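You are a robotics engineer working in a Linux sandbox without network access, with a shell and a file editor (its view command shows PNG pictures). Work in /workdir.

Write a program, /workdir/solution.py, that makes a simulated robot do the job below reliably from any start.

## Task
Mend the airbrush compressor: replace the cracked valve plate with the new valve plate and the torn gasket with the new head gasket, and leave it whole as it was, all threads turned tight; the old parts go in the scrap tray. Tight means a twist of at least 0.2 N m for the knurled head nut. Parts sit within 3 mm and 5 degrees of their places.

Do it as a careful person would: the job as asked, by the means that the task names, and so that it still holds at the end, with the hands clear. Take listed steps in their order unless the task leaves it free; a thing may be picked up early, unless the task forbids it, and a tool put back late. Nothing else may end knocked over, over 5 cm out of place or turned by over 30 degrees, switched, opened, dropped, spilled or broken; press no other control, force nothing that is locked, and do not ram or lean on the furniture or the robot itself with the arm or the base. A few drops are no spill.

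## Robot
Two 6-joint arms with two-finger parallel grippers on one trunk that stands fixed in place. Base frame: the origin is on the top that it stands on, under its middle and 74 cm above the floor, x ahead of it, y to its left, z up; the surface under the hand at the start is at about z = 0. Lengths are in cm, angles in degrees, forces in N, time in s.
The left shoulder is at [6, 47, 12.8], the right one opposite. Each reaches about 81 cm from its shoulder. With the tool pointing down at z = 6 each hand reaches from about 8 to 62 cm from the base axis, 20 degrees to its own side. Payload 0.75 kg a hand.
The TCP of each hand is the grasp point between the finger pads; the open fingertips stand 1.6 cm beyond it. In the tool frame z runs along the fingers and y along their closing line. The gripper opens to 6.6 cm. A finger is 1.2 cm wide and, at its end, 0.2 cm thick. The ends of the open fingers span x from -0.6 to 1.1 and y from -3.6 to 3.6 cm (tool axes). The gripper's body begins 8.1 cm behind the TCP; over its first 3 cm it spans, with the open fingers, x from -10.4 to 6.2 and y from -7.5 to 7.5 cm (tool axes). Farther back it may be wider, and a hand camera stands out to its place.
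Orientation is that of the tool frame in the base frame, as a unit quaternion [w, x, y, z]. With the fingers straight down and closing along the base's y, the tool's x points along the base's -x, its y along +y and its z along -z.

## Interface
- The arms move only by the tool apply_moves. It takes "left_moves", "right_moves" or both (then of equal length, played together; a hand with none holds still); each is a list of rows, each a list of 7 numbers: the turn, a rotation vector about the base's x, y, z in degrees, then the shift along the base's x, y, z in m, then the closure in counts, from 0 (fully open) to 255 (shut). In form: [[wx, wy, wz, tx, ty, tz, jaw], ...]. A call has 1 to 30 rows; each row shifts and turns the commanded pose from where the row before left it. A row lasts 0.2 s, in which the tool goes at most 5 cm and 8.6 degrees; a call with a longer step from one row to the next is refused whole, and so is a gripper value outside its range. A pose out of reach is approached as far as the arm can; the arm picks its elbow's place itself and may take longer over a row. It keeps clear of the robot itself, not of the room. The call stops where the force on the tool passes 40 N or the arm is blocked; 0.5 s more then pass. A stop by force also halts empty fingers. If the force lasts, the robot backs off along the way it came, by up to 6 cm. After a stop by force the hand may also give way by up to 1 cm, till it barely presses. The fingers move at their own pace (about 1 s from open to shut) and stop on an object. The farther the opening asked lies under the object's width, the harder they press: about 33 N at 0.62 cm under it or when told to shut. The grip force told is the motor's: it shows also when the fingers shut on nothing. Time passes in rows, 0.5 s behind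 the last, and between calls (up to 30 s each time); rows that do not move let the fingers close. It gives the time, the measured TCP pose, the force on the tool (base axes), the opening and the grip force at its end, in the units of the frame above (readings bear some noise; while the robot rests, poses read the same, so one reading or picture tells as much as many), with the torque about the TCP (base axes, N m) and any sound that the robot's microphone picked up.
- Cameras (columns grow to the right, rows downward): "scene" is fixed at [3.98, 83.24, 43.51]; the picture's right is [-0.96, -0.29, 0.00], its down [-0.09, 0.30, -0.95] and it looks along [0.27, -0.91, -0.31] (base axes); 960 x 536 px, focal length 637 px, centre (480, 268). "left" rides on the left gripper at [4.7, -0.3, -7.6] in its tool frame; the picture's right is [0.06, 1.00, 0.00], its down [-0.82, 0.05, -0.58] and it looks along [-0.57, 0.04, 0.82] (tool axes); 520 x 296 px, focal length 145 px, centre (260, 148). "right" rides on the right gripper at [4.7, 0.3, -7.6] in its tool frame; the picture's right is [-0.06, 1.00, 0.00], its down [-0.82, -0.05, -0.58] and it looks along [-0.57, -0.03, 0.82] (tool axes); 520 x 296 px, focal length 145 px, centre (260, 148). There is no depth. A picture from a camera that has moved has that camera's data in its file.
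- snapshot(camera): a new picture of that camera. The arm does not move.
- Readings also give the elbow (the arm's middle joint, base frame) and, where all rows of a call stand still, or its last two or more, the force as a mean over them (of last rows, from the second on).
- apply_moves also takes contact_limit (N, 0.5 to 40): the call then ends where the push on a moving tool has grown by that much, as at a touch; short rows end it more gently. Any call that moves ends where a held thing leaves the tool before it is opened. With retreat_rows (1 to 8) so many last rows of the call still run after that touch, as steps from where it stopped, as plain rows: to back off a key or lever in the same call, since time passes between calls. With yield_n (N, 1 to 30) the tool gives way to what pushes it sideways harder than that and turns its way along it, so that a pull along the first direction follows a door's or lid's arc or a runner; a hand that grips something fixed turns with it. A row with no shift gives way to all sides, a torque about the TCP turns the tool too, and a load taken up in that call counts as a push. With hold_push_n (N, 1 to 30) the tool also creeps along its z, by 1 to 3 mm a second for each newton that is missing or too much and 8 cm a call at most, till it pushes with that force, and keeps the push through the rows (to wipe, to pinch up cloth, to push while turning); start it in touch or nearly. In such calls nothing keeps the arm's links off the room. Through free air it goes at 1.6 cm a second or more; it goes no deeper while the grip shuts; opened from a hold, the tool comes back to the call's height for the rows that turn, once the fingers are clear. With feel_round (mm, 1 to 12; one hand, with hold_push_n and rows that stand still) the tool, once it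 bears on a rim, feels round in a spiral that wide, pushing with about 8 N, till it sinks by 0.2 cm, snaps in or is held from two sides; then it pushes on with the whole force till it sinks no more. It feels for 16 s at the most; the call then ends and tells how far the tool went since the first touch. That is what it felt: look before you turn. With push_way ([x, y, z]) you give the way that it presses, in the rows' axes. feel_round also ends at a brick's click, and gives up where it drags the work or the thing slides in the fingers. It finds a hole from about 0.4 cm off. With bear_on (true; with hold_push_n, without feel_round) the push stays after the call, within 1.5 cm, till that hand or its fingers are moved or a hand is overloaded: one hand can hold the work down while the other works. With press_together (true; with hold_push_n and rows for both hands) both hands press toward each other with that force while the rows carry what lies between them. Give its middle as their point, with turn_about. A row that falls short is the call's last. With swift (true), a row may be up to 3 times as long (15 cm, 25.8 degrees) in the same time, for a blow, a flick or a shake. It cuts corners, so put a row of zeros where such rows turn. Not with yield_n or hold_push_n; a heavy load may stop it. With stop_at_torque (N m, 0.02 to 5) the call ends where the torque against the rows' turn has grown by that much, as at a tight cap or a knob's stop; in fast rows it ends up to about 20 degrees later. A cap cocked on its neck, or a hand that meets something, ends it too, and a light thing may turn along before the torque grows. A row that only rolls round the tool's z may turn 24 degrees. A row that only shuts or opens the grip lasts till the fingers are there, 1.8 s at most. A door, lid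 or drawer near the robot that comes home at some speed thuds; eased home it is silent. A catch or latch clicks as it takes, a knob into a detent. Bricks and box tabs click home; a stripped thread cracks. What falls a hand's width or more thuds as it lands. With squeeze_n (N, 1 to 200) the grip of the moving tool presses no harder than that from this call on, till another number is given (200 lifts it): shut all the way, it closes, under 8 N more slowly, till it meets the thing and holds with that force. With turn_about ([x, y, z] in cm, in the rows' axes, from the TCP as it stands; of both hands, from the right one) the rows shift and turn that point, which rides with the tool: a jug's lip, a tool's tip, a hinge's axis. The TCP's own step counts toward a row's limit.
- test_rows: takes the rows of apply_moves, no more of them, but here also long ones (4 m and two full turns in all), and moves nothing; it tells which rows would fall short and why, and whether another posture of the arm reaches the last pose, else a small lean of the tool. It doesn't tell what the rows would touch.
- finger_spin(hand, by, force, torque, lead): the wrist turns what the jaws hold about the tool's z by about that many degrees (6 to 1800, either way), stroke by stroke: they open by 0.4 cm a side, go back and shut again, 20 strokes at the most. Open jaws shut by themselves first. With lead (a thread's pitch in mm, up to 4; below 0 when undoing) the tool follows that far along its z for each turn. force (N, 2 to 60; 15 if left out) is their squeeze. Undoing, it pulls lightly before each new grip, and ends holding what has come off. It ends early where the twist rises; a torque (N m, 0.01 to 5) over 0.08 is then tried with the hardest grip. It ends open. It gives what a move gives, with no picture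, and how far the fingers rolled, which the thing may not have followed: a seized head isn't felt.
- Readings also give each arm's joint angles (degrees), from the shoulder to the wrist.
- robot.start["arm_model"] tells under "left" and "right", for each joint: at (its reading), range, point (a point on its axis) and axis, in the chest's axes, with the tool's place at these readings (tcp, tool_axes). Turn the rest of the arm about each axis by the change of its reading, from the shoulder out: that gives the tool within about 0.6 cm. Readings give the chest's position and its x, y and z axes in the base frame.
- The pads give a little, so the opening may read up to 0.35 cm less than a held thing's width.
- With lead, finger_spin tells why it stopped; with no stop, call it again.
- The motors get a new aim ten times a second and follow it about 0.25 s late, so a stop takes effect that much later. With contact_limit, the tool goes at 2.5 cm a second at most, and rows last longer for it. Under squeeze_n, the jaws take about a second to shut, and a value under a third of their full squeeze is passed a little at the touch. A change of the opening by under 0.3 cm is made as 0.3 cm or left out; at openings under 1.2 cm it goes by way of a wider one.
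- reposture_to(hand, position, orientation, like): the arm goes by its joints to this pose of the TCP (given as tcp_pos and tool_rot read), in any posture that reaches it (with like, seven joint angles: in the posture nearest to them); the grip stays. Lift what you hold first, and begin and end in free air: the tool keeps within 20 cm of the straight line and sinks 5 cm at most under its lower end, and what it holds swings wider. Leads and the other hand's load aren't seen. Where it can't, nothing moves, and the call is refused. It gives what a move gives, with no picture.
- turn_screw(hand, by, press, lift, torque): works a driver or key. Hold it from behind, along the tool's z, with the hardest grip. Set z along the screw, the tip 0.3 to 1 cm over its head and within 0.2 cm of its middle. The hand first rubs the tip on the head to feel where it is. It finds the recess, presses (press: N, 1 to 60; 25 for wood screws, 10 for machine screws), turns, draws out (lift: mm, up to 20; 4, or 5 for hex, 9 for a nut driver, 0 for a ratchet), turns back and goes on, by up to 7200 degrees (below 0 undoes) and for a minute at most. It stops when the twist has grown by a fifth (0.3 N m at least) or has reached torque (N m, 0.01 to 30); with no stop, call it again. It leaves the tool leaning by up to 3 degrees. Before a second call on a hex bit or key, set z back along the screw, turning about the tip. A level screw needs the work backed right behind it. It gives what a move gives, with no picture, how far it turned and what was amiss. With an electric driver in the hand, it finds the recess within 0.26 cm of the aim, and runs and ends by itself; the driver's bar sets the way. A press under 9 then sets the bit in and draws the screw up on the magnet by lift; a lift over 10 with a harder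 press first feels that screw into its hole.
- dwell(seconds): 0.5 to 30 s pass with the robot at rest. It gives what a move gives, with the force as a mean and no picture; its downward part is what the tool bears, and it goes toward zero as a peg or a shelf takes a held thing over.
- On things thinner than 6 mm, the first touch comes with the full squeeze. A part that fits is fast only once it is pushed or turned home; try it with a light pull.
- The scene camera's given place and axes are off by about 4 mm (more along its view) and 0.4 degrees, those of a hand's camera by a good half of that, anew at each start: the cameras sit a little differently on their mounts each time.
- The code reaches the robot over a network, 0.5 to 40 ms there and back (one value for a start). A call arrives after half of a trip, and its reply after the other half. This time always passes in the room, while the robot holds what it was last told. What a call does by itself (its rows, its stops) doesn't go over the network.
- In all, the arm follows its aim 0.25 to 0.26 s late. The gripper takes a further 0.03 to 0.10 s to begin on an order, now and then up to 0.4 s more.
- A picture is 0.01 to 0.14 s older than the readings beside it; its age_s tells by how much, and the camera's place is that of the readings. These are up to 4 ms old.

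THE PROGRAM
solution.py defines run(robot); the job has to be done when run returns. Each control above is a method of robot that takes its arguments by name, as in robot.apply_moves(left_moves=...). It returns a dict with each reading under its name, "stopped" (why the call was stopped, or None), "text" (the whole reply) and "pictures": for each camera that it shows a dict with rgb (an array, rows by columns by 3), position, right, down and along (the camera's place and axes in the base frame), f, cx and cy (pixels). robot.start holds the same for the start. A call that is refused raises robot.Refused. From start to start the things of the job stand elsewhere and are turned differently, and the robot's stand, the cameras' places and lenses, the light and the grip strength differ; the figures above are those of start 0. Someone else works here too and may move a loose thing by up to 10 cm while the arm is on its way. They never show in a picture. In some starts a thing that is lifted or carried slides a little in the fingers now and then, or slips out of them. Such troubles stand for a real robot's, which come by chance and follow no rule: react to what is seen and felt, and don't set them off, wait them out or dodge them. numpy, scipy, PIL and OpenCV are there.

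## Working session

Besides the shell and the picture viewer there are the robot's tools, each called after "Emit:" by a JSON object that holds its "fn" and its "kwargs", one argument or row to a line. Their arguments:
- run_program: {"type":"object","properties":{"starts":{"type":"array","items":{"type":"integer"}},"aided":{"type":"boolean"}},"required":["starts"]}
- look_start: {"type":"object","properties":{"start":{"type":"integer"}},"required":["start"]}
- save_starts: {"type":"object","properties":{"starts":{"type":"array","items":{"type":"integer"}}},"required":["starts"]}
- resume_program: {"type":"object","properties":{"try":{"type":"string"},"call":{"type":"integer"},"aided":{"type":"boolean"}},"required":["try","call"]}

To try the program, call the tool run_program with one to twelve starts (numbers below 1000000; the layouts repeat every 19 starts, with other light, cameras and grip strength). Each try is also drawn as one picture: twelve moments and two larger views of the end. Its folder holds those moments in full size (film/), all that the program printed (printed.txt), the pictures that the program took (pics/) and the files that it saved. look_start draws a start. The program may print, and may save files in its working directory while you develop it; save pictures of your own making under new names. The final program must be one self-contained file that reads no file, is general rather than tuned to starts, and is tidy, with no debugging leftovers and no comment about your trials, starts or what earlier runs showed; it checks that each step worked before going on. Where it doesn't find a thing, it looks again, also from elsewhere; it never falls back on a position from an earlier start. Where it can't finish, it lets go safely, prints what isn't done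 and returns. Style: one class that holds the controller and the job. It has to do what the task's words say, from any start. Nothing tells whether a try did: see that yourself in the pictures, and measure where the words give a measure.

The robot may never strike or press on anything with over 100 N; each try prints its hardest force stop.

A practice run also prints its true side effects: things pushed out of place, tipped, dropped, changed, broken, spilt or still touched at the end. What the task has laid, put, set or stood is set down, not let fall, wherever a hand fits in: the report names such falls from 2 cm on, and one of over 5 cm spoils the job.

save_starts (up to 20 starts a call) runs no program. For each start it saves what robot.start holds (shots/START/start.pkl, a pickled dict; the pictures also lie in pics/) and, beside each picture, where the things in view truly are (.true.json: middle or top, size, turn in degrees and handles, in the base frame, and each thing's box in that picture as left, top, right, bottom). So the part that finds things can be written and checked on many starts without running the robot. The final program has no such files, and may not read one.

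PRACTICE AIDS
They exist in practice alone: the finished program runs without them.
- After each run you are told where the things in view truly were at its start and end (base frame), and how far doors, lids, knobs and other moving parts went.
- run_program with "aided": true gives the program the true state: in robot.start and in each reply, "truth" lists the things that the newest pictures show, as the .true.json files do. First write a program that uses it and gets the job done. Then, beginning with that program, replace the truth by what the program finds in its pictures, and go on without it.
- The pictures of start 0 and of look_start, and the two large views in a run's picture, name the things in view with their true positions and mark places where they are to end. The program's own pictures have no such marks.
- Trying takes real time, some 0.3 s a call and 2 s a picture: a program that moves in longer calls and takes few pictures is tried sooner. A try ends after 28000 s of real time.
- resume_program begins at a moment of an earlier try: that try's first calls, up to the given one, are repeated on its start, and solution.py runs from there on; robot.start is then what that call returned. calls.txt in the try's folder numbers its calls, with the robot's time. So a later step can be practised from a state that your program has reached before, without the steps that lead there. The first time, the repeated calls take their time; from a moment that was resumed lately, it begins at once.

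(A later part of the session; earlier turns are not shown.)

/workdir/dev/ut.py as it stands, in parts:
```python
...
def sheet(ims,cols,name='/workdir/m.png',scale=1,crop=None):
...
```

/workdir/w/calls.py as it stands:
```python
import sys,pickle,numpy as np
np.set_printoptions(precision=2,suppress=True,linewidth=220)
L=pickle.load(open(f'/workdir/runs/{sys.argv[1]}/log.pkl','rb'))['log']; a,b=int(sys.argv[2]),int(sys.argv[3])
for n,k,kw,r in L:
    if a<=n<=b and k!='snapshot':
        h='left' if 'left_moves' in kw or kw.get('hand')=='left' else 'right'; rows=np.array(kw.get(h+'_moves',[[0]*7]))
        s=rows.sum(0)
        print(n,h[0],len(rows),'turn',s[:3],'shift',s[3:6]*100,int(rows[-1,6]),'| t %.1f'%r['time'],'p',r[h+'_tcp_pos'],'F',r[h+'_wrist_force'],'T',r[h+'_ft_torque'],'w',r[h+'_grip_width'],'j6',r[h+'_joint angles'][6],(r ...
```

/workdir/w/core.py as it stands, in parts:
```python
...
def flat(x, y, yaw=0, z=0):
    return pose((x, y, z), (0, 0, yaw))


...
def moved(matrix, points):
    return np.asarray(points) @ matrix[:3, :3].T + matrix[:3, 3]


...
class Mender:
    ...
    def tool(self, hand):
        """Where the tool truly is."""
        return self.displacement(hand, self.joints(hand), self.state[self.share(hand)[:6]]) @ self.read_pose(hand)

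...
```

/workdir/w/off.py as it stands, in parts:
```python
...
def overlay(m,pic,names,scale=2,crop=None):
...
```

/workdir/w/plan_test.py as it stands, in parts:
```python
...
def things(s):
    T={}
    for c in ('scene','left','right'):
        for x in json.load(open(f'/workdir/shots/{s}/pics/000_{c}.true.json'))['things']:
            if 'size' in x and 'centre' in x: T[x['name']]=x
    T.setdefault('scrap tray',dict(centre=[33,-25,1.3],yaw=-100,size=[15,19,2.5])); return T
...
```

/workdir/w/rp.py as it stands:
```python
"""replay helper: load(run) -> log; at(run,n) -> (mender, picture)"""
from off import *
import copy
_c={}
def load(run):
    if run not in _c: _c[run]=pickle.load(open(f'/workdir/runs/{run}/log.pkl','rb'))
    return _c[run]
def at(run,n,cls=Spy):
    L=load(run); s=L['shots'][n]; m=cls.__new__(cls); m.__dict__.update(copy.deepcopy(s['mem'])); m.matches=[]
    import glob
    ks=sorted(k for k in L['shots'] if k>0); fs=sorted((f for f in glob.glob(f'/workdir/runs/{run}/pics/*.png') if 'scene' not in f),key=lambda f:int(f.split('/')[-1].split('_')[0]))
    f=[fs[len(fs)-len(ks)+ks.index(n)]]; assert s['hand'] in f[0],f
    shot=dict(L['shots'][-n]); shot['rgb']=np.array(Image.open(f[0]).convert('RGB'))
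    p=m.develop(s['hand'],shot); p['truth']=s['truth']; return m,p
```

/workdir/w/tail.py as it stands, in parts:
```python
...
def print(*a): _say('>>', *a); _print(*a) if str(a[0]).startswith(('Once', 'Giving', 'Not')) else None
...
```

```bash
cd /workdir/w; python3 calls.py 020_start14 957 967 | cut -c1-260; echo; grep -n -B12 -A6 "did not shut" ../runs/020_start9/trace.txt | cut -c1-170 | head -70; echo; grep -A40 "STEP 1 " ../runs/020_start18/trace.txt | cut -c1-200 | head -50
```

```text
957 r 1 turn [0. 0. 0.] shift [0. 0. 0.] 255 | t 1087.4 p [30.54, -0.27, 18.89] F [1.2, 3.7, 0.8] T [-0.04, 0.18, -0.1] w 2.5 j6 -164.4  
958 r 15 turn [   1.61   14.34 -329.68] shift [ 0.    0.   -0.09] 255 | t 1093.1 p [30.68, -0.23, 18.87] F [4.3, 8.5, 2.9] T [-0.09, 0.07, 0.11] w 2.36 j6 165.0  
959 r 1 turn [0. 0. 0.] shift [0. 0. 0.] 116 | t 1094.0 p [30.69, -0.25, 18.87] F [3.2, 4.6, 2.7] T [0.06, 0.01, 0.07] w 3.56 j6 165.1  
960 r 15 turn [ -1.61 -14.34 329.78] shift [0. 0. 0.] 116 | t 1097.6 p [30.69, -0.38, 18.9] F [0.1, 0.6, 0.2] T [-0.08, 0.03, -0.1] w 3.56 j6 -164.1  
961 r 1 turn [0. 0. 0.] shift [0. 0. 0.] 255 | t 1099.1 p [30.56, -0.21, 18.9] F [-1.9, -0.4, -0.1] T [0.11, -0.05, 0.04] w 2.52 j6 -164.7  
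962 r 15 turn [   1.61   14.33 -329.68] shift [ 0.    0.   -0.09] 255 | t 1105.0 p [29.11, 1.4, 19.22] F [-2.0, -3.8, -2.6] T [0.02, -0.1, -0.09] w 0.0 j6 152.2 stopped in row 15 (right hand): the held thing left the tool; the comm 
963 r 1 turn [0. 0. 0.] shift [0. 0. 0.] 116 | t 1106.3 p [28.89, 1.48, 19.22] F [-1.6, -5.2, -3.0] T [0.08, -0.01, -0.02] w 3.6 j6 151.9  
964 r 12 turn [ -1.81 -25.42 270.7 ] shift [0. 0. 0.] 116 | t 1109.4 p [27.37, 1.23, 19.73] F [-9.8, -14.6, 3.6] T [0.06, 0.1, -0.01] w 3.38 j6 -120.0  
965 r 1 turn [0. 0. 0.] shift [0. 0. 0.] 255 | t 1110.6 p [28.97, 1.3, 19.7] F [-2.3, -4.7, -1.4] T [-0.05, 0.06, 0.0] w 0.0 j6 -120.2  
966 r 3 turn [0. 0. 0.] shift [0. 0. 0.] 255 | t 1111.7 p [28.98, 1.31, 19.69] F [-1.9, -4.5, -0.6] T [-0.08, 0.08, 0.01] w 0.0 j6 -120.2  
967 r 1 turn [0. 0. 0.] shift [0. 0. 0.] 216 | t 1112.7 p [28.99, 1.22, 19.56] F [-1.7, -4.2, 1.2] T [-0.1, 0.09, 0.02] w 0.97 j6 -120.2  

438-  shut 1029 first nut 2.51 9.8
439->> stroke None -164.4 [0.16, -0.11, 0.1] 18.90418284633468
440-  shut 1033 first nut 2.5 9.6
441->> stroke None -164.8 [0.01, -0.17, 0.08] 18.7450857042097
442-  shut 1037 first nut 2.51 9.5
443->> stroke None -164.4 [0.06, -0.07, 0.12] 18.66680815686376
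444-  shut 1041 first nut 2.5 10.2
445->> stroke None -164.5 [0.08, 0.0, 0.1] 18.574491434724596
446-  shut 1045 first nut 2.5 10.1
447-REPLY 1046 stopped in row 15 (left hand): the torque grew by the amount asked; the commanded pose is now the measured one []
448->> stroke stopped in row 15 (left hand): the torque grew by the amount asked; the commanded pose is now the measured one -141.9 [-0.17, 0.0, -0.23] 18.617086009551887
449-  shut 1050 first nut 0.0 23.7
450:>> Once more: the fingers did not shut on the first nut.
451-STEP 15 screw the first nut tight call 1051 time 1223.4
452-  travel 1052 left [ 26.64   8.43  23.15   0.     0.   150.  ] miss [-0.27  0.35  0.1 ] [ 0.66 -0.41  0.46]
453-  sight 1053 compressor  False 0.33 4 chg [ 0.  0.  0.  0.  0. -0.] 
454-  search 1053 compressor True 0.68 1 [ 29.06   2.62   0.     0.     0.   -57.97] off [0.29 0.4  1.03]
455->> Once more: the compressor has moved.
456-STEP 15 screw the first nut tight call 1053 time 1225.6
457-  travel 1054 left [ 27.42   5.25  23.15   0.     0.   150.  ] miss [ 0.02  0.66 -0.05] [ 0.44 -0.59  1.2 ]
458-  sight 1055 compressor  True 0.62 1 chg [-0.04  0.    0.    0.    0.    0.05] off [0.24 0.4  1.08]
459-  lower 1059 calls 4 until 1.90 got 1.94 miss [-0.15 -0.11] [ 0.01 -0.02 -0.35] F [2.0, -2.6, 1.8]
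460-  sight 1060 compressor  True 0.53 4 chg [-0.03 -0.01  0.    0.    0.   -0.02] off [0.21 0.39 1.06]
461-  lower 1065 calls 5 until 0.00 got -0.44 miss [-0.12 -0.11] [0.44 0.32 0.12] F [3.7, -9.0, 2.5]
462-  shut 1067 first nut 2.54 10.2
463-REPLY 1068 stopped in row 7 (left hand): the torque grew by the amount asked; the commanded pose is now the measured one []
464->> stroke stopped in row 7 (left hand): the torque grew by the amount asked; the commanded pose is now the measured one 53.6 [-0.01, 0.06, -0.09] 18.809692890109563
465-  shut 1072 first nut 0.0 26.3
466:>> Once more: the fingers did not shut on the first nut.
467-STEP 15 screw the first nut tight call 1073 time 1247.6
468-  travel 1074 left [ 27.37   5.31  23.15   0.     0.   150.  ] miss [-0.39 -0.18  0.02] [-0.2  -0.18 -0.45]
469-  sight 1075 compressor  True 0.58 1 chg [-0.44 -0.67  0.    0.    0.   -8.09] off [0.38 0.44 0.96]
470-  lower 1078 calls 3 until 1.90 got 1.95 miss [0.01 0.02] [0.18 0.04 0.74] F [5.4, -9.0, 3.0]
471-  sight 1079 compressor  True 0.59 1 chg [-0.08 -0.01  0.    0.    0.    0.06] off [0.29 0.43 1.02]
472-  lower 1087 calls 8 until 0.00 got -0.14 miss [-0.16 -0.06] [-0.4  -0.13 -0.15] F [4.1, -8.0, 1.9]

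STEP 1 take the first nut off call 38 time 55.2
  travel 39 left [  28.65   10.45   22.55    0.      0.   -150.  ] miss [-0.08 -0.21 -0.23] [0.2  0.13 0.04]
  sight 40 compressor  True 0.61 1 chg [-0.03 -0.05  0.    0.    0.    0.04] off [-0.08 -0.23  1.38]
  lower 45 calls 5 until 1.90 got 1.87 miss [-0.02  0.04] [ 0.28  0.27 -0.1 ] F [2.8, -6.6, 1.9]
  sight 46 compressor  True 0.57 4 chg [ 0.01  0.03  0.    0.    0.   -0.04] off [-0.07 -0.2   1.34]
  lower 52 calls 6 until 0.00 got -0.12 miss [-0.    0.03] [ 0.15  0.22 -0.17] F [4.3, -6.2, 2.4]
  shut 54 first nut 2.46 33.6
  shut 58 first nut 2.51 18.2
  shut 62 first nut 2.48 18.4
  shut 66 first nut 2.48 18.8
  shut 70 first nut 2.48 18.7
  shut 74 first nut 2.51 17.7
  shut 78 first nut 2.48 17.3
  shut 82 first nut 2.51 18.8
  lift 88 calls 4 True [-0.01 -0.02  2.95] F [-4.1, 5.9, -3.4]
 route first nut park left park lean 12 to [18. 17.  0.] 152 cpu 0.0
  travel 89 left [28.77 10.26 22.74 10.2   6.32  0.  ] miss [-0.11  0.19  0.3 ] [-0.18 -0.18  0.29]
  sight 90 compressor  True 0.63 1 chg [-0.06 -0.15  0.    0.    0.    0.14] off [-0.13 -0.35  1.48]
  lower 94 calls 4 until 2.20 got 2.17 miss [ 0.01 -0.04] [ 0.2   0.02 -0.05] F [1.1, -0.5, 0.8]
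  sight 95 compressor  True 0.64 1 chg [-0.01 -0.    0.    0.    0.   -0.  ] off [-0.14 -0.35  1.48]
  lower 100 calls 5 until 0.00 got -0.21 miss [ 0.01 -0.04] [ 0.73  0.47 -0.14] F [4.5, -7.5, 3.1]
  shut 101 first nut 2.3 33.3
REPLY 104 stopped in row 2 (left hand): the held thing left the tool; the commanded pose is now the measured one ['heard: thud']
>> Once more: the first nut has slipped out of the fingers.
  travel 106 left [27.44 12.26 23.    0.    0.    0.  ] miss [-0.04 -0.1  -0.44] [ 0.79  0.65 -0.12]
  sight 107 first nut compressor False 0.0 4 chg [ 0.  0.  0.  0.  0. -0.] 
  travel 108 left [27.44 12.26 23.    0.    0.   60.  ] miss [-0.11 -0.23 -0.51] [-0.04  0.74 -0.7 ]
  sight 109 first nut compressor False 0.0 4 chg [ 0.  0.  0.  0.  0. -0.] 
  travel 110 left [ 27.44  12.26  23.     0.     0.   -60.  ] miss [ 0.11  0.14 -0.45] [1.06 0.03 0.45]
  sight 111 first nut compressor False 0.0 4 chg [ 0.  0.  0.  0.  0. -0.] 
  travel 112 left [27.33 12.4  16.    0.    0.    0.  ] miss [-0.    0.01  1.87] [-1.35 -0.85 -0.35]
  search 113 first nut False 0.03 4  
REPLY 115 stopped in row 1 (left hand): the force on the tool passed its limit at 41 N (the readings are from after the stop); the commanded pose is now the measured one []
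>> Once more: the left arm did not arrive (stopped in row 1 (left hand): the force on the tool passed its limit at 41 N (the readings are from after the stop); the commanded pose is now the measured o
  travel 116 left [27.44 12.26 23.    0.    0.    0.  ] miss [-0.08  0.3  -0.17] [ 0.19 -0.36  0.37]
  sight 117 first nut compressor False 0.0 4 chg [ 0.  0.  0.  0.  0. -0.] 
  travel 118 left [27.44 12.26 23.    0.    0.   60.  ] miss [-0.15  0.25 -0.09] [ 0.4   0.04 -0.54]
  sight 119 first nut compressor False 0.0 4 chg [ 0.  0.  0.  0.  0. -0.] 
  travel 120 left [ 27.44  12.26  23.     0.     0.   -60.  ] miss [ 0.04  0.02 -0.12] [-0.21 -0.55  0.42]
  sight 121 first nut compressor False 0.0 4 chg [ 0.  0.  0.  0.  0. -0.] 
  travel 123 left [27.33 12.4  16.    0.    0.    0.  ] miss [0.08 0.09 1.8 ] [-1.88 -1.07  0.03]
```

```bash
cd /workdir/w; python3 calls.py 020_start18 100 105 | cut -c1-260; python3 - <<'EOF'
from rp import *
L=load('020_start18')
for n in sorted(k for k in L['shots'] if k>=95):
    t=L['shots'][n]['truth']
    x=[(q['centre'],q['tilt']) for q in t if 'nut' in q['name']]
    print(n,x,end=' | ')
EOF
grep -h -B1 "slipped" ../runs/020_*/trace.txt | cut -c1-200
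```

```text
100 l 2 turn [0. 0. 0.] shift [-0.01  0.05 -0.15] 93 | t 160.0 p [28.53, 9.84, 19.84] F [4.5, -7.5, 3.1] T [0.04, 0.07, 0.05] w 4.19 j6 -1.9  
101 l 1 turn [0. 0. 0.] shift [0. 0. 0.] 255 | t 161.1 p [28.53, 9.85, 19.84] F [2.9, -5.1, 1.2] T [0.06, 0.03, -0.07] w 2.3 j6 -2.2  
102 l 2 turn [0. 0. 0.] shift [0.  0.  0.7] 255 | t 162.1 p [28.47, 9.9, 20.21] F [-0.9, 1.8, -5.3] T [-0.16, -0.09, -0.02] w 2.3 j6 -2.2  
103 l 2 turn [0. 0. 0.] shift [0.01 0.   0.7 ] 255 | t 163.0 p [28.41, 10.08, 21.08] F [-3.7, 4.7, -4.3] T [-0.07, -0.04, -0.04] w 2.3 j6 -2.2  
104 l 2 turn [0. 0. 0.] shift [ 0.04 -0.07  0.7 ] 255 | t 164.8 p [28.44, 10.02, 21.97] F [3.5, -5.0, 2.1] T [0.07, 0.04, 0.01] w 0.0 j6 -2.1 stopped in row 2 (left hand): the held thing left the tool; the comman 
105 l 1 turn [0. 0. 0.] shift [0. 0. 0.] 216 | t 165.7 p [28.44, 10.05, 21.97] F [1.0, -0.3, -1.3] T [-0.13, 0.0, -0.03] w 0.99 j6 -2.1  
95 [([28.9, 10.4, 18.7], 0), ([28.1, 4.2, 18.1], 0)] | 107 [([20.3, 57.2, 1.2], 90), ([28.1, 4.2, 18.1], 0)] | 109 [([20.3, 57.2, 1.2], 90), ([28.1, 4.2, 18.1], 0)] | 111 [([20.3, 57.2, 1.2], 90), ([28.1, 4.2, 18.1], 0)] | 113 [([20.3, 57.2, 1.2], 90), ([28.1, 4.2, 18.1], 0)] | 117 [([20.3, 57.2, 1.2], 90), ([28.1, 4.2, 18.1], 0)] | 119 [([20.3, 57.2, 1.2], 90), ([28.1, 4.2, 18.1], 0)] | 121 [([20.3, 57.2, 1.2], 90), ([28.1, 4.2, 18.1], 0)] | 124 [([20.3, 57.2, 1.2], 90), ([28.1, 4.2, 18.1], 0)] | 127 [([20.3, 57.2, 1.2], 90), ([28.1, 4.2, 18.1], 0)] | 132 [([20.3, 57.2, 1.2], 90), ([28.1, 4.2, 18.1], 0)] | 134 [([20.3, 57.2, 1.2], 90), ([28.1, 4.2, 18.1], 0)] | 136 [([20.3, 57.2, 1.2], 90), ([28.1, 4.2, 18.1], 0)] | 139 [([20.3, 57.2, 1.2], 90), ([28.1, 4.2, 18.1], 0)] | 142 [([20.3, 57.2, 1.2], 90), ([28.1, 4.2, 18.1], 0)] | 144 [([20.3, 57.2, 1.2], 90), ([28.1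, 4.2, 18.1], 0)] | 146 [([20.3, 57.2, 1.2], 90), ([28.1, 4.2, 18.1], 0)] | 148 [([20.3, 57.2, 1.2], 90), ([28.1, 4.2, 18.1], 0)] | 150 [([20.3, 57.2, 1.2], 90), ([28.1, 4.2, 18.1], 0)] | 154 [([20.3, 57.2, 1.2], 90), ([28.1, 4.2, 18.1], 0)] | 157 [([20.3, 57.2, 1.2], 90), ([28.1, 4.2, 18.1], 0)] | 159 [([20.3, 57.2, 1.2], 90), ([28.1, 4.2, 18.1], 0)] | 161 [([20.3, 57.2, 1.2], 90), ([28.1, 4.2, 18.1], 0)] | 163 [([20.3, 57.2, 1.2], 90), ([28.1, 4.2, 18.1], 0)] | 165 [([20.3, 57.2, 1.2], 90), ([28.1, 4.2, 18.1], 0)] | 167 [([20.3, 57.2, 1.2], 90), ([28.1, 4.2, 18.1], 0)] | 171 [([20.3, 57.2, 1.2], 90), ([28.1, 4.2, 18.1], 0)] | 174 [([20.3, 57.2, 1.2], 90), ([28.1, 4.2, 18.1], 0)] | 178 [([20.3, 57.2, 1.2], 90), ([32.3, -1.2, 18.1], 0)] | 180 [([20.3, 57.2, 1.2], 90), ([32.3, -1.2, 18.1], 0)] | 182 [([20.3, 57.2, 1.2], 90), ([32.3, -1.2, 18.1], 0)] | 184 [([20.3, 57.2, 1.2], 90), ([32.3, -1.2, 18.1], 0)] | 186 [([20.3, 57.2, 1.2], 90), ([32.3, -1.2, 18.1], 0)] | 188 [([20.3, 57.2, 1.2], 90), ([32.3, -1.2, 18.1], 0)] | 190 [([20.3, 57.2, 1.2], 90), ([32.3, -1.2, 18.1], 0)] | REPLY 438 stopped in row 13 (right hand): the held thing left the tool; the commanded pose is now the measured one []
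>> Once more: the torn gasket has slipped out of the fingers.
--
REPLY 608 stopped in row 7 (left hand): the held thing left the tool; the commanded pose is now the measured one []
>> Once more: the valve plate has slipped out of the fingers.
--
REPLY 104 stopped in row 2 (left hand): the held thing left the tool; the commanded pose is now the measured one ['heard: thud']
>> Once more: the first nut has slipped out of the fingers.
--
REPLY 290 stopped in row 2 (right hand): the held thing left the tool; the commanded pose is now the measured one []
>> Once more: the head cover has slipped out of the fingers.
```

View /workdir/runs/020_start18/film.png

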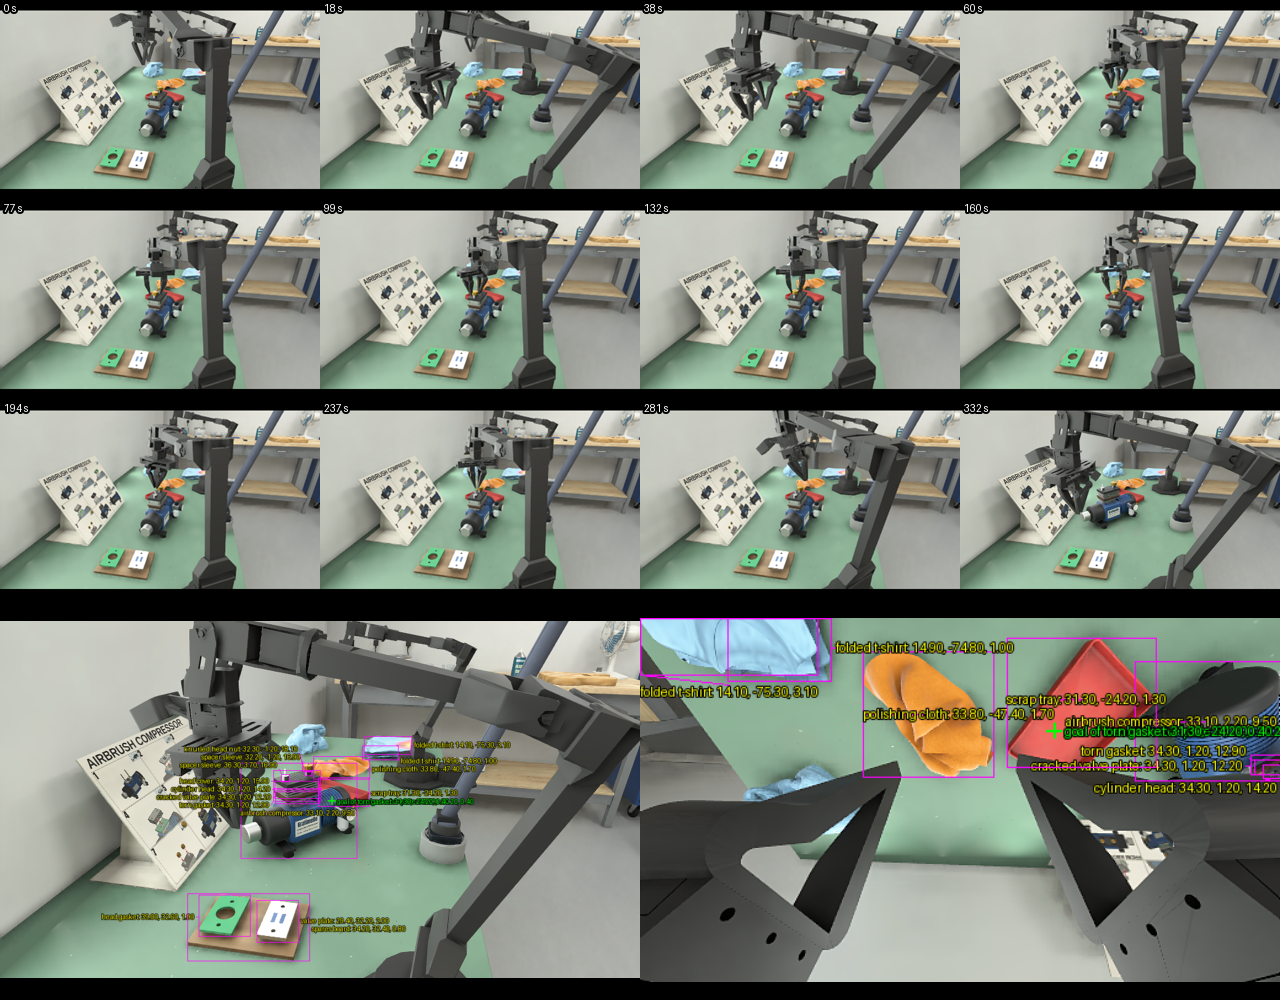

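```bash
cd /workdir/w; python3 calls.py 020_start15 600 609 | cut -c1-200; grep -A12 "slipped" ../runs/020_start15/trace.txt | cut -c1-190; python3 calls.py 020_start4 286 291 | cut -c1-200; python3 calls.py 020_start1 400 439 | cut -c1-190 | tail -22;  awk '/STEP 7/,/slipped/' ../runs/020_start1/trace.txt | grep -E "gasket|tray" | cut -c1-200
```

```text
600 l 2 turn [0. 0. 0.] shift [-0.01  0.01 -0.21] 0 | t 709.1 p [27.4, 31.42, 3.33] F [0.8, -1.5, 3.0] T [0.05, 0.09, 0.01] w 6.41 j6 -38.5  
601 l 2 turn [0. 0. 0.] shift [-0.02  0.01 -0.15] 0 | t 710.0 p [27.45, 31.4, 3.14] F [-0.1, -1.2, 2.2] T [0.04, 0.08, -0.01] w 6.41 j6 -38.5  
602 l 2 turn [0. 0. 0.] shift [-0.05  0.03 -0.15] 0 | t 710.9 p [27.4, 31.43, 3.05] F [-0.2, -1.7, 2.7] T [0.01, 0.06, 0.07] w 6.41 j6 -38.5  
603 l 1 turn [0. 0. 0.] shift [0. 0. 0.] 255 | t 712.5 p [27.36, 31.45, 2.96] F [0.2, -0.9, 7.1] T [0.15, 0.27, -0.06] w 4.91 j6 -38.4  
604 l 2 turn [0. 0. 0.] shift [0.  0.  0.7] 255 | t 713.5 p [27.05, 31.74, 3.1] F [1.1, -1.8, -4.0] T [-0.04, -0.05, -0.06] w 4.91 j6 -38.4  
605 l 2 turn [0. 0. 0.] shift [ 0.22 -0.2   0.7 ] 255 | t 714.4 p [27.02, 31.76, 3.65] F [-0.7, 0.4, -5.1] T [-0.04, -0.09, -0.03] w 4.91 j6 -38.4  
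606 l 2 turn [0. 0. 0.] shift [ 0.26 -0.2   0.7 ] 255 | t 715.3 p [27.26, 31.56, 4.34] F [-0.6, -0.5, -5.3] T [-0.02, -0.1, -0.04] w 4.91 j6 -38.4  
608 l 14 turn [-2.12 -2.38 43.7 ] shift [  3.3  -23.63  18.07] 255 | t 717.7 p [28.97, 22.8, 17.21] F [1.0, -1.9, 1.4] T [0.06, 0.05, 0.03] w 0.0 j6 -14.7 stopped in row 7 (left hand): the held thing 
609 l 1 turn [0. 0. 0.] shift [0. 0. 0.] 216 | t 718.7 p [28.99, 22.84, 17.22] F [-0.2, 0.6, -0.7] T [-0.09, 0.01, -0.01] w 1.0 j6 -14.7  
>> Once more: the valve plate has slipped out of the fingers.
  travel 610 left [27.45 23.56 16.    0.    0.    0.  ] miss [ 0.22 -0.23 -0.05] [ 0.26  0.14 -0.42]
  search 611 valve plate True 0.67 1 [ 29.    24.04   0.48   0.76   0.69 -99.43] ERR [ 0.44 -0.14 -0.42] true [28.6, 24.6, 1.3] yaw -98.0 tilt 10
STEP 9 fit the valve plate call 611 time 720.0
 route valve plate fit left fit lean 4 to [31.08  6.9  11.8 ] -34 cpu 0.0
  travel 612 left [ 29.01  24.1    7.14  -3.05   0.54 -54.57] miss [ 0.16 -0.3   0.37] [-0.22 -0.44 -0.35]
  sight 613 valve plate table True 0.42 4 chg [-0.1  -0.09  0.57 -0.49  4.21  1.42] ERR [ 0.36 -0.06  0.15] true [28.6, 24.6, 1.3] yaw -98.0 tilt 10
  lower 619 calls 6 until 1.70 got 1.70 miss [-0.03  0.03] [-0.01  0.15 -0.1 ] F [1.6, -0.3, 1.9]
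  sight 620 valve plate table True 0.59 1 chg [ 0.05  0.01 -0.15 -1.39  4.87  0.52] ERR [ 0.38 -0.13 -0.01] true [28.6, 24.6, 1.3] yaw -98.0 tilt 10
  lower 624 calls 4 until 0.00 got 0.06 miss [-0.03  0.06] [-0.06  0.28  0.12] F [-3.2, 4.1, -0.1]
  shut 625 valve plate 4.92 32.4
  lift 628 calls 3 True [-0.05  0.01  1.48] F [-0.2, 0.7, -5.5]
  sight 629 valve plate left True 0.59 1 chg [-0.05  0.02 -0.02 -0.6   0.05 -0.11] ERR [ 0.28 -0.14 -0.04] true [28.6, 24.7, 2.8] yaw -98.0 tilt 11
286 r 2 turn [0. 0. 0.] shift [ 0.04  0.02 -0.15] 0 | t 387.6 p [38.57, -6.22, 16.99] F [4.8, 6.1, 1.3] T [-0.04, 0.03, 0.07] w 6.59 j6 -32.1  
287 r 2 turn [0. 0. 0.] shift [ 0.29 -0.2  -0.15] 0 | t 388.5 p [38.61, -6.19, 16.88] F [6.8, 9.1, 2.5] T [-0.09, 0.08, -0.04] w 6.59 j6 -32.2  
288 r 1 turn [0. 0. 0.] shift [0. 0. 0.] 255 | t 389.9 p [38.62, -6.23, 16.88] F [5.6, 7.8, 2.5] T [0.01, 0.03, -0.02] w 5.48 j6 -32.4  
289 r 2 turn [0. 0. 0.] shift [0.  0.  0.7] 255 | t 390.8 p [38.59, -6.24, 17.15] F [-0.1, -0.2, -7.0] T [0.1, -0.18, -0.08] w 5.48 j6 -32.4  
290 r 2 turn [0. 0. 0.] shift [0.  0.  0.7] 255 | t 392.1 p [38.54, -6.31, 18.52] F [0.0, 0.4, -1.6] T [-0.05, 0.05, 0.04] w 2.02 j6 -32.3 stopped in row 2 (right hand): the held thing left the tool; 
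291 r 1 turn [0. 0. 0.] shift [0. 0. 0.] 138 | t 393.2 p [38.6, -6.34, 18.53] F [2.1, 2.9, 1.4] T [-0.04, 0.1, -0.01] w 3.05 j6 -32.2  
405 r 2 turn [0. 0. 0.] shift [0.  0.  0.7] 255 | t 513.5 p [23.0, -2.81, 17.23] F [-0.3, -1.2, -9.1] T [0.17, 0.0, 0.11] w 5.68 j6 14.6  
406 r 2 turn [0. 0. 0.] shift [0.  0.  0.7] 255 | t 514.5 p [23.0, -2.8, 18.08] F [0.1, -2.6, -9.4] T [0.19, 0.01, 0.13] w 5.68 j6 14.8  
407 r 2 turn [0. 0. 0.] shift [0.  0.  0.7] 255 | t 515.4 p [23.0, -2.79, 19.1] F [-3.3, -4.9, -7.6] T [0.1, -0.05, 0.08] w 5.68 j6 14.8  
408 r 2 turn [0. 0. 0.] shift [ 0.   -0.01  0.7 ] 255 | t 516.4 p [22.98, -2.83, 19.9] F [-3.0, -6.8, -7.1] T [0.1, -0.07, 0.08] w 5.68 j6 14.8  
409 r 2 turn [0. 0. 0.] shift [0.  0.  0.7] 255 | t 517.3 p [22.97, -2.84, 20.43] F [-3.3, -5.6, -9.2] T [0.07, -0.03, 0.11] w 5.68 j6 14.9  
410 r 2 turn [0. 0. 0.] shift [0.  0.  0.7] 255 | t 518.3 p [22.96, -2.95, 21.49] F [-4.1, -8.9, -5.5] T [0.11, 0.01, 0.04] w 5.68 j6 14.9  
411 r 2 turn [0. 0. 0.] shift [0.   0.01 0.7 ] 255 | t 519.2 p [22.96, -2.97, 22.26] F [-3.2, -10.1, -5.4] T [0.12, -0.03, 0.05] w 5.68 j6 14.9  
412 r 2 turn [0. 0. 0.] shift [0.   0.01 0.7 ] 255 | t 520.1 p [23.02, -2.93, 23.03] F [-3.2, -7.6, -4.4] T [0.06, 0.02, 0.02] w 5.68 j6 15.1  
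414 r 5 turn [ 0.53 -0.87  6.96] shift [ -1.87 -10.17   1.  ] 255 | t 521.8 p [21.26, -12.78, 24.02] F [3.2, 8.0, 3.4] T [-0.02, 0.07, -0.05] w 5.68 j6 4.9  
416 r 15 turn [ -0.11  -0.21 -61.95] shift [ 21.87 -31.5   -0.  ] 255 | t 525.5 p [42.92, -44.55, 24.51] F [-6.8, 0.3, -4.7] T [0.05, -0.11, 0.06] w 5.68 j6 4.3  
418 r 14 turn [ 0.14 -0.03 55.23] shift [-15.94  32.55   0.17] 255 | t 529.1 p [27.13, -12.14, 24.51] F [-4.8, -6.7, -5.5] T [0.06, -0.09, -0.04] w 5.68 j6 4.7  
420 r 15 turn [ -0.16  -0.07 -56.03] shift [ 19.67 -33.05   0.  ] 255 | t 532.8 p [46.59, -44.89, 24.3] F [-8.3, -0.6, -5.0] T [0.02, -0.1, -0.02] w 5.68 j6 4.7  
422 r 9 turn [-0.04  0.18 27.11] shift [-9.83 16.63 -8.22] 255 | t 535.3 p [37.0, -28.3, 16.15] F [3.8, 1.5, 1.8] T [0.01, 0.12, -0.04] w 5.68 j6 5.1  
424 r 11 turn [-0.03  0.07 44.63] shift [-22.34  13.91   7.9 ] 255 | t 538.2 p [14.65, -14.79, 23.98] F [-1.5, -5.7, -3.8] T [0.1, 0.05, 0.03] w 5.68 j6 4.8  
426 r 15 turn [ -0.14  -0.19 -69.16] shift [ 24.75 -29.1    0.  ] 255 | t 541.9 p [39.1, -43.53, 24.12] F [-6.6, -0.5, -4.7] T [0.01, 0.04, 0.06] w 5.68 j6 4.5  
428 r 14 turn [ 0.15 -0.03 57.14] shift [-15.59  31.13   0.22] 255 | t 545.5 p [23.69, -12.66, 24.33] F [-3.9, -6.9, -4.3] T [0.07, -0.06, 0.0] w 5.68 j6 5.0  
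430 r 15 turn [ -0.01  -0.02 -59.16] shift [ 20.93 -32.19  -0.  ] 255 | t 549.1 p [44.45, -44.46, 24.21] F [-7.2, 0.3, -4.4] T [0.03, -0.1, 0.04] w 5.68 j6 4.6  
432 r 16 turn [ 0.02  0.11 64.16] shift [-24.45  32.65  -0.04] 255 | t 553.1 p [20.46, -12.26, 23.96] F [-3.4, -6.5, -4.4] T [0.1, 0.01, -0.05] w 5.68 j6 4.5  
434 r 15 turn [ -0.06  -0.12 -60.94] shift [ 23.2  -30.55  -0.  ] 255 | t 556.7 p [43.03, -42.4, 24.39] F [-6.5, -0.4, -4.9] T [0.06, -0.09, 0.07] w 5.68 j6 4.5  
436 r 14 turn [ 0.1   0.06 52.54] shift [-16.61  30.54   0.13] 255 | t 560.4 p [27.17, -12.38, 24.14] F [-2.5, -6.4, -4.7] T [0.07, -0.07, 0.01] w 5.68 j6 4.4  
438 r 15 turn [ -0.03   0.04 -56.26] shift [ 19.77 -32.98  -0.  ] 255 | t 564.1 p [44.53, -41.52, 24.08] F [0.3, 0.1, 0.1] T [-0.04, -0.08, -0.01] w 0.0 j6 4.2 stopped in row 13 (right hand)
439 r 1 turn [0. 0. 0.] shift [0. 0. 0.] 216 | t 565.0 p [44.53, -41.55, 24.08] F [-0.7, -0.1, -1.4] T [0.03, 0.05, 0.05] w 1.0 j6 4.2  
STEP 7 scrap the torn gasket call 378 time 485.9
 route torn gasket scrap right scrap lean 0 to [ 30.53 -28.67   0.4 ] -87 cpu 0.0
  shut 399 torn gasket 5.68 33.6
  sight 413 torn gasket right True 0.58 1 chg [ 0.04 -0.01 -0.07 -0.18 -4.56 -0.13] ERR [-0.03  0.09 -0.04] true [23.6, -3.4, 21.5] yaw -122.0 tilt 5
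  search 417 scrap tray True 0.47 4 [  38.62  -28.31    0.     -0.     -0.   -179.37] ERR [ 5.54  0.35 -0.05] true [33.6, -28.1, 1.3] yaw -87.0 tilt 0
>> Once more: the scrap tray has moved.
STEP 7 scrap the torn gasket call 417 time 525.5
 route torn gasket scrap right scrap lean 5 to [ 35.42 -28.35   0.4 ] -89 cpu 0.0
  search 421 scrap tray False 0.33 4  
  search 423 scrap tray True 0.84 1 [  28.51  -28.69    0.     -0.     -0.   -177.68] ERR [-4.57 -0.16 -0.05] true [33.6, -28.1, 1.3] yaw -87.0 tilt 0
>> Once more: the scrap tray has moved.
STEP 7 scrap the torn gasket call 423 time 535.3
 route torn gasket scrap right scrap lean 5 to [ 25.31 -28.82   0.4 ] -88 cpu 0.0
  search 427 scrap tray True 0.58 4 [  35.88  -28.32    0.     -0.     -0.   -178.43] ERR [ 2.8   0.3  -0.05] true [33.6, -28.1, 1.3] yaw -87.0 tilt 0
>> Once more: the scrap tray has moved.
STEP 7 scrap the torn gasket call 427 time 541.9
 route torn gasket scrap right scrap lean 5 to [ 32.68 -28.41   0.4 ] -88 cpu 0.0
  search 431 scrap tray True 0.43 4 [  33.45  -26.95    0.     -0.     -0.   -177.82] ERR [ 0.36  1.64 -0.05] true [33.6, -28.1, 1.3] yaw -87.0 tilt 0
>> Once more: the scrap tray has moved.
STEP 7 scrap the torn gasket call 431 time 549.1
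 route torn gasket scrap right scrap lean 5 to [ 30.26 -27.07   0.4 ] -88 cpu 0.0
  search 435 scrap tray True 0.55 4 [  38.4  -28.3    0.    -0.    -0.  -179.5] ERR [ 5.31  0.35 -0.05] true [33.6, -28.1, 1.3] yaw -87.0 tilt 0
>> Once more: the scrap tray has moved.
STEP 7 scrap the torn gasket call 435 time 556.7
 route torn gasket scrap right scrap lean 5 to [ 35.2  -28.33   0.4 ] -90 cpu 0.0
>> Once more: the torn gasket has slipped out of the fingers.
STEP 7 scrap the torn gasket call 455 time 595.9
 route torn gasket scrap left park lean 4 to [13.5  8.   0. ] 150 cpu 0.7
  sight 459 torn gasket table False 0.33 4 chg [ 0. -0. -0.  0.  0.  0.] 
  search 459 torn gasket False 0.33 6  
  search 461 torn gasket False 0.25 6  
  search 463 torn gasket False 0.32 6  
  search 465 torn gasket False 0.27 6  
  search 467 torn gasket True 0.4 6 [34.84 29.07  0.02 -0.03  0.03 98.33] ERR [-8.99 58.08 -2.33] true [43.6, -28.5, 2.6] yaw 156.0 tilt 26
>> Once more: the torn gasket had to be looked for.
STEP 7 scrap the torn gasket call 467 time 626.0
>> Giving up: neither hand can bring the torn gasket to its place.
>> Not done: scrap the torn gasket, scrap the cracked plate, fit the valve plate, fit the head gasket, fit the cylinder head, fit the head cover, fit the first sleeve, fit the second sleeve, screw the
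```

```bash
cd /workdir/w; python3 - <<'EOF'
from rp import *
L=load('020_start1')
for n in sorted(k for k in L['shots'] if 385<=k<=437):
    s=L['shots'][n]; m,p=at('020_start1',n)
    x=[q for q in s['truth'] if 'torn' in q['name']]
    if x: print(n,moved(inv(m.tool('right')),x[0]['centre']),x[0]['tilt'],end=' | ')
ims=[]
for n in (415,417,419,421,423,427):
    m,p=at('020_start1',n); t=[q for q in p['truth'] if q['name']=='scrap tray']
    m.things['scrap tray']=('table',flat(33.1,-28.3,-177))
    ims.append(overlay(m,p,['scrap tray'],1.2))
sheet(ims,2)
EOF
```

```text
392 [-0.4  -0.02  2.58] 0 | 413 [-0.3  -0.05  1.22] 5 | 415 [-0.32 -0.18  1.3 ] 5 | 417 [-0.35  0.56  1.2 ] 5 | 419 [-0.31 -0.11  1.26] 5 | 421 [-0.38  0.58  1.15] 5 | 423 [-0.47  0.24  1.34] 5 | 425 [-0.25 -0.31  1.3 ] 5 | 427 [-0.36  0.58  1.24] 5 | 429 [-0.28 -0.09  1.3 ] 5 | 431 [-0.31  0.57  1.18] 4 | 433 [-0.27 -0.19  1.34] 5 | 435 [-0.32  0.53  1.27] 5 | 437 [-0.31 -0.04  1.29] 5 | 
```

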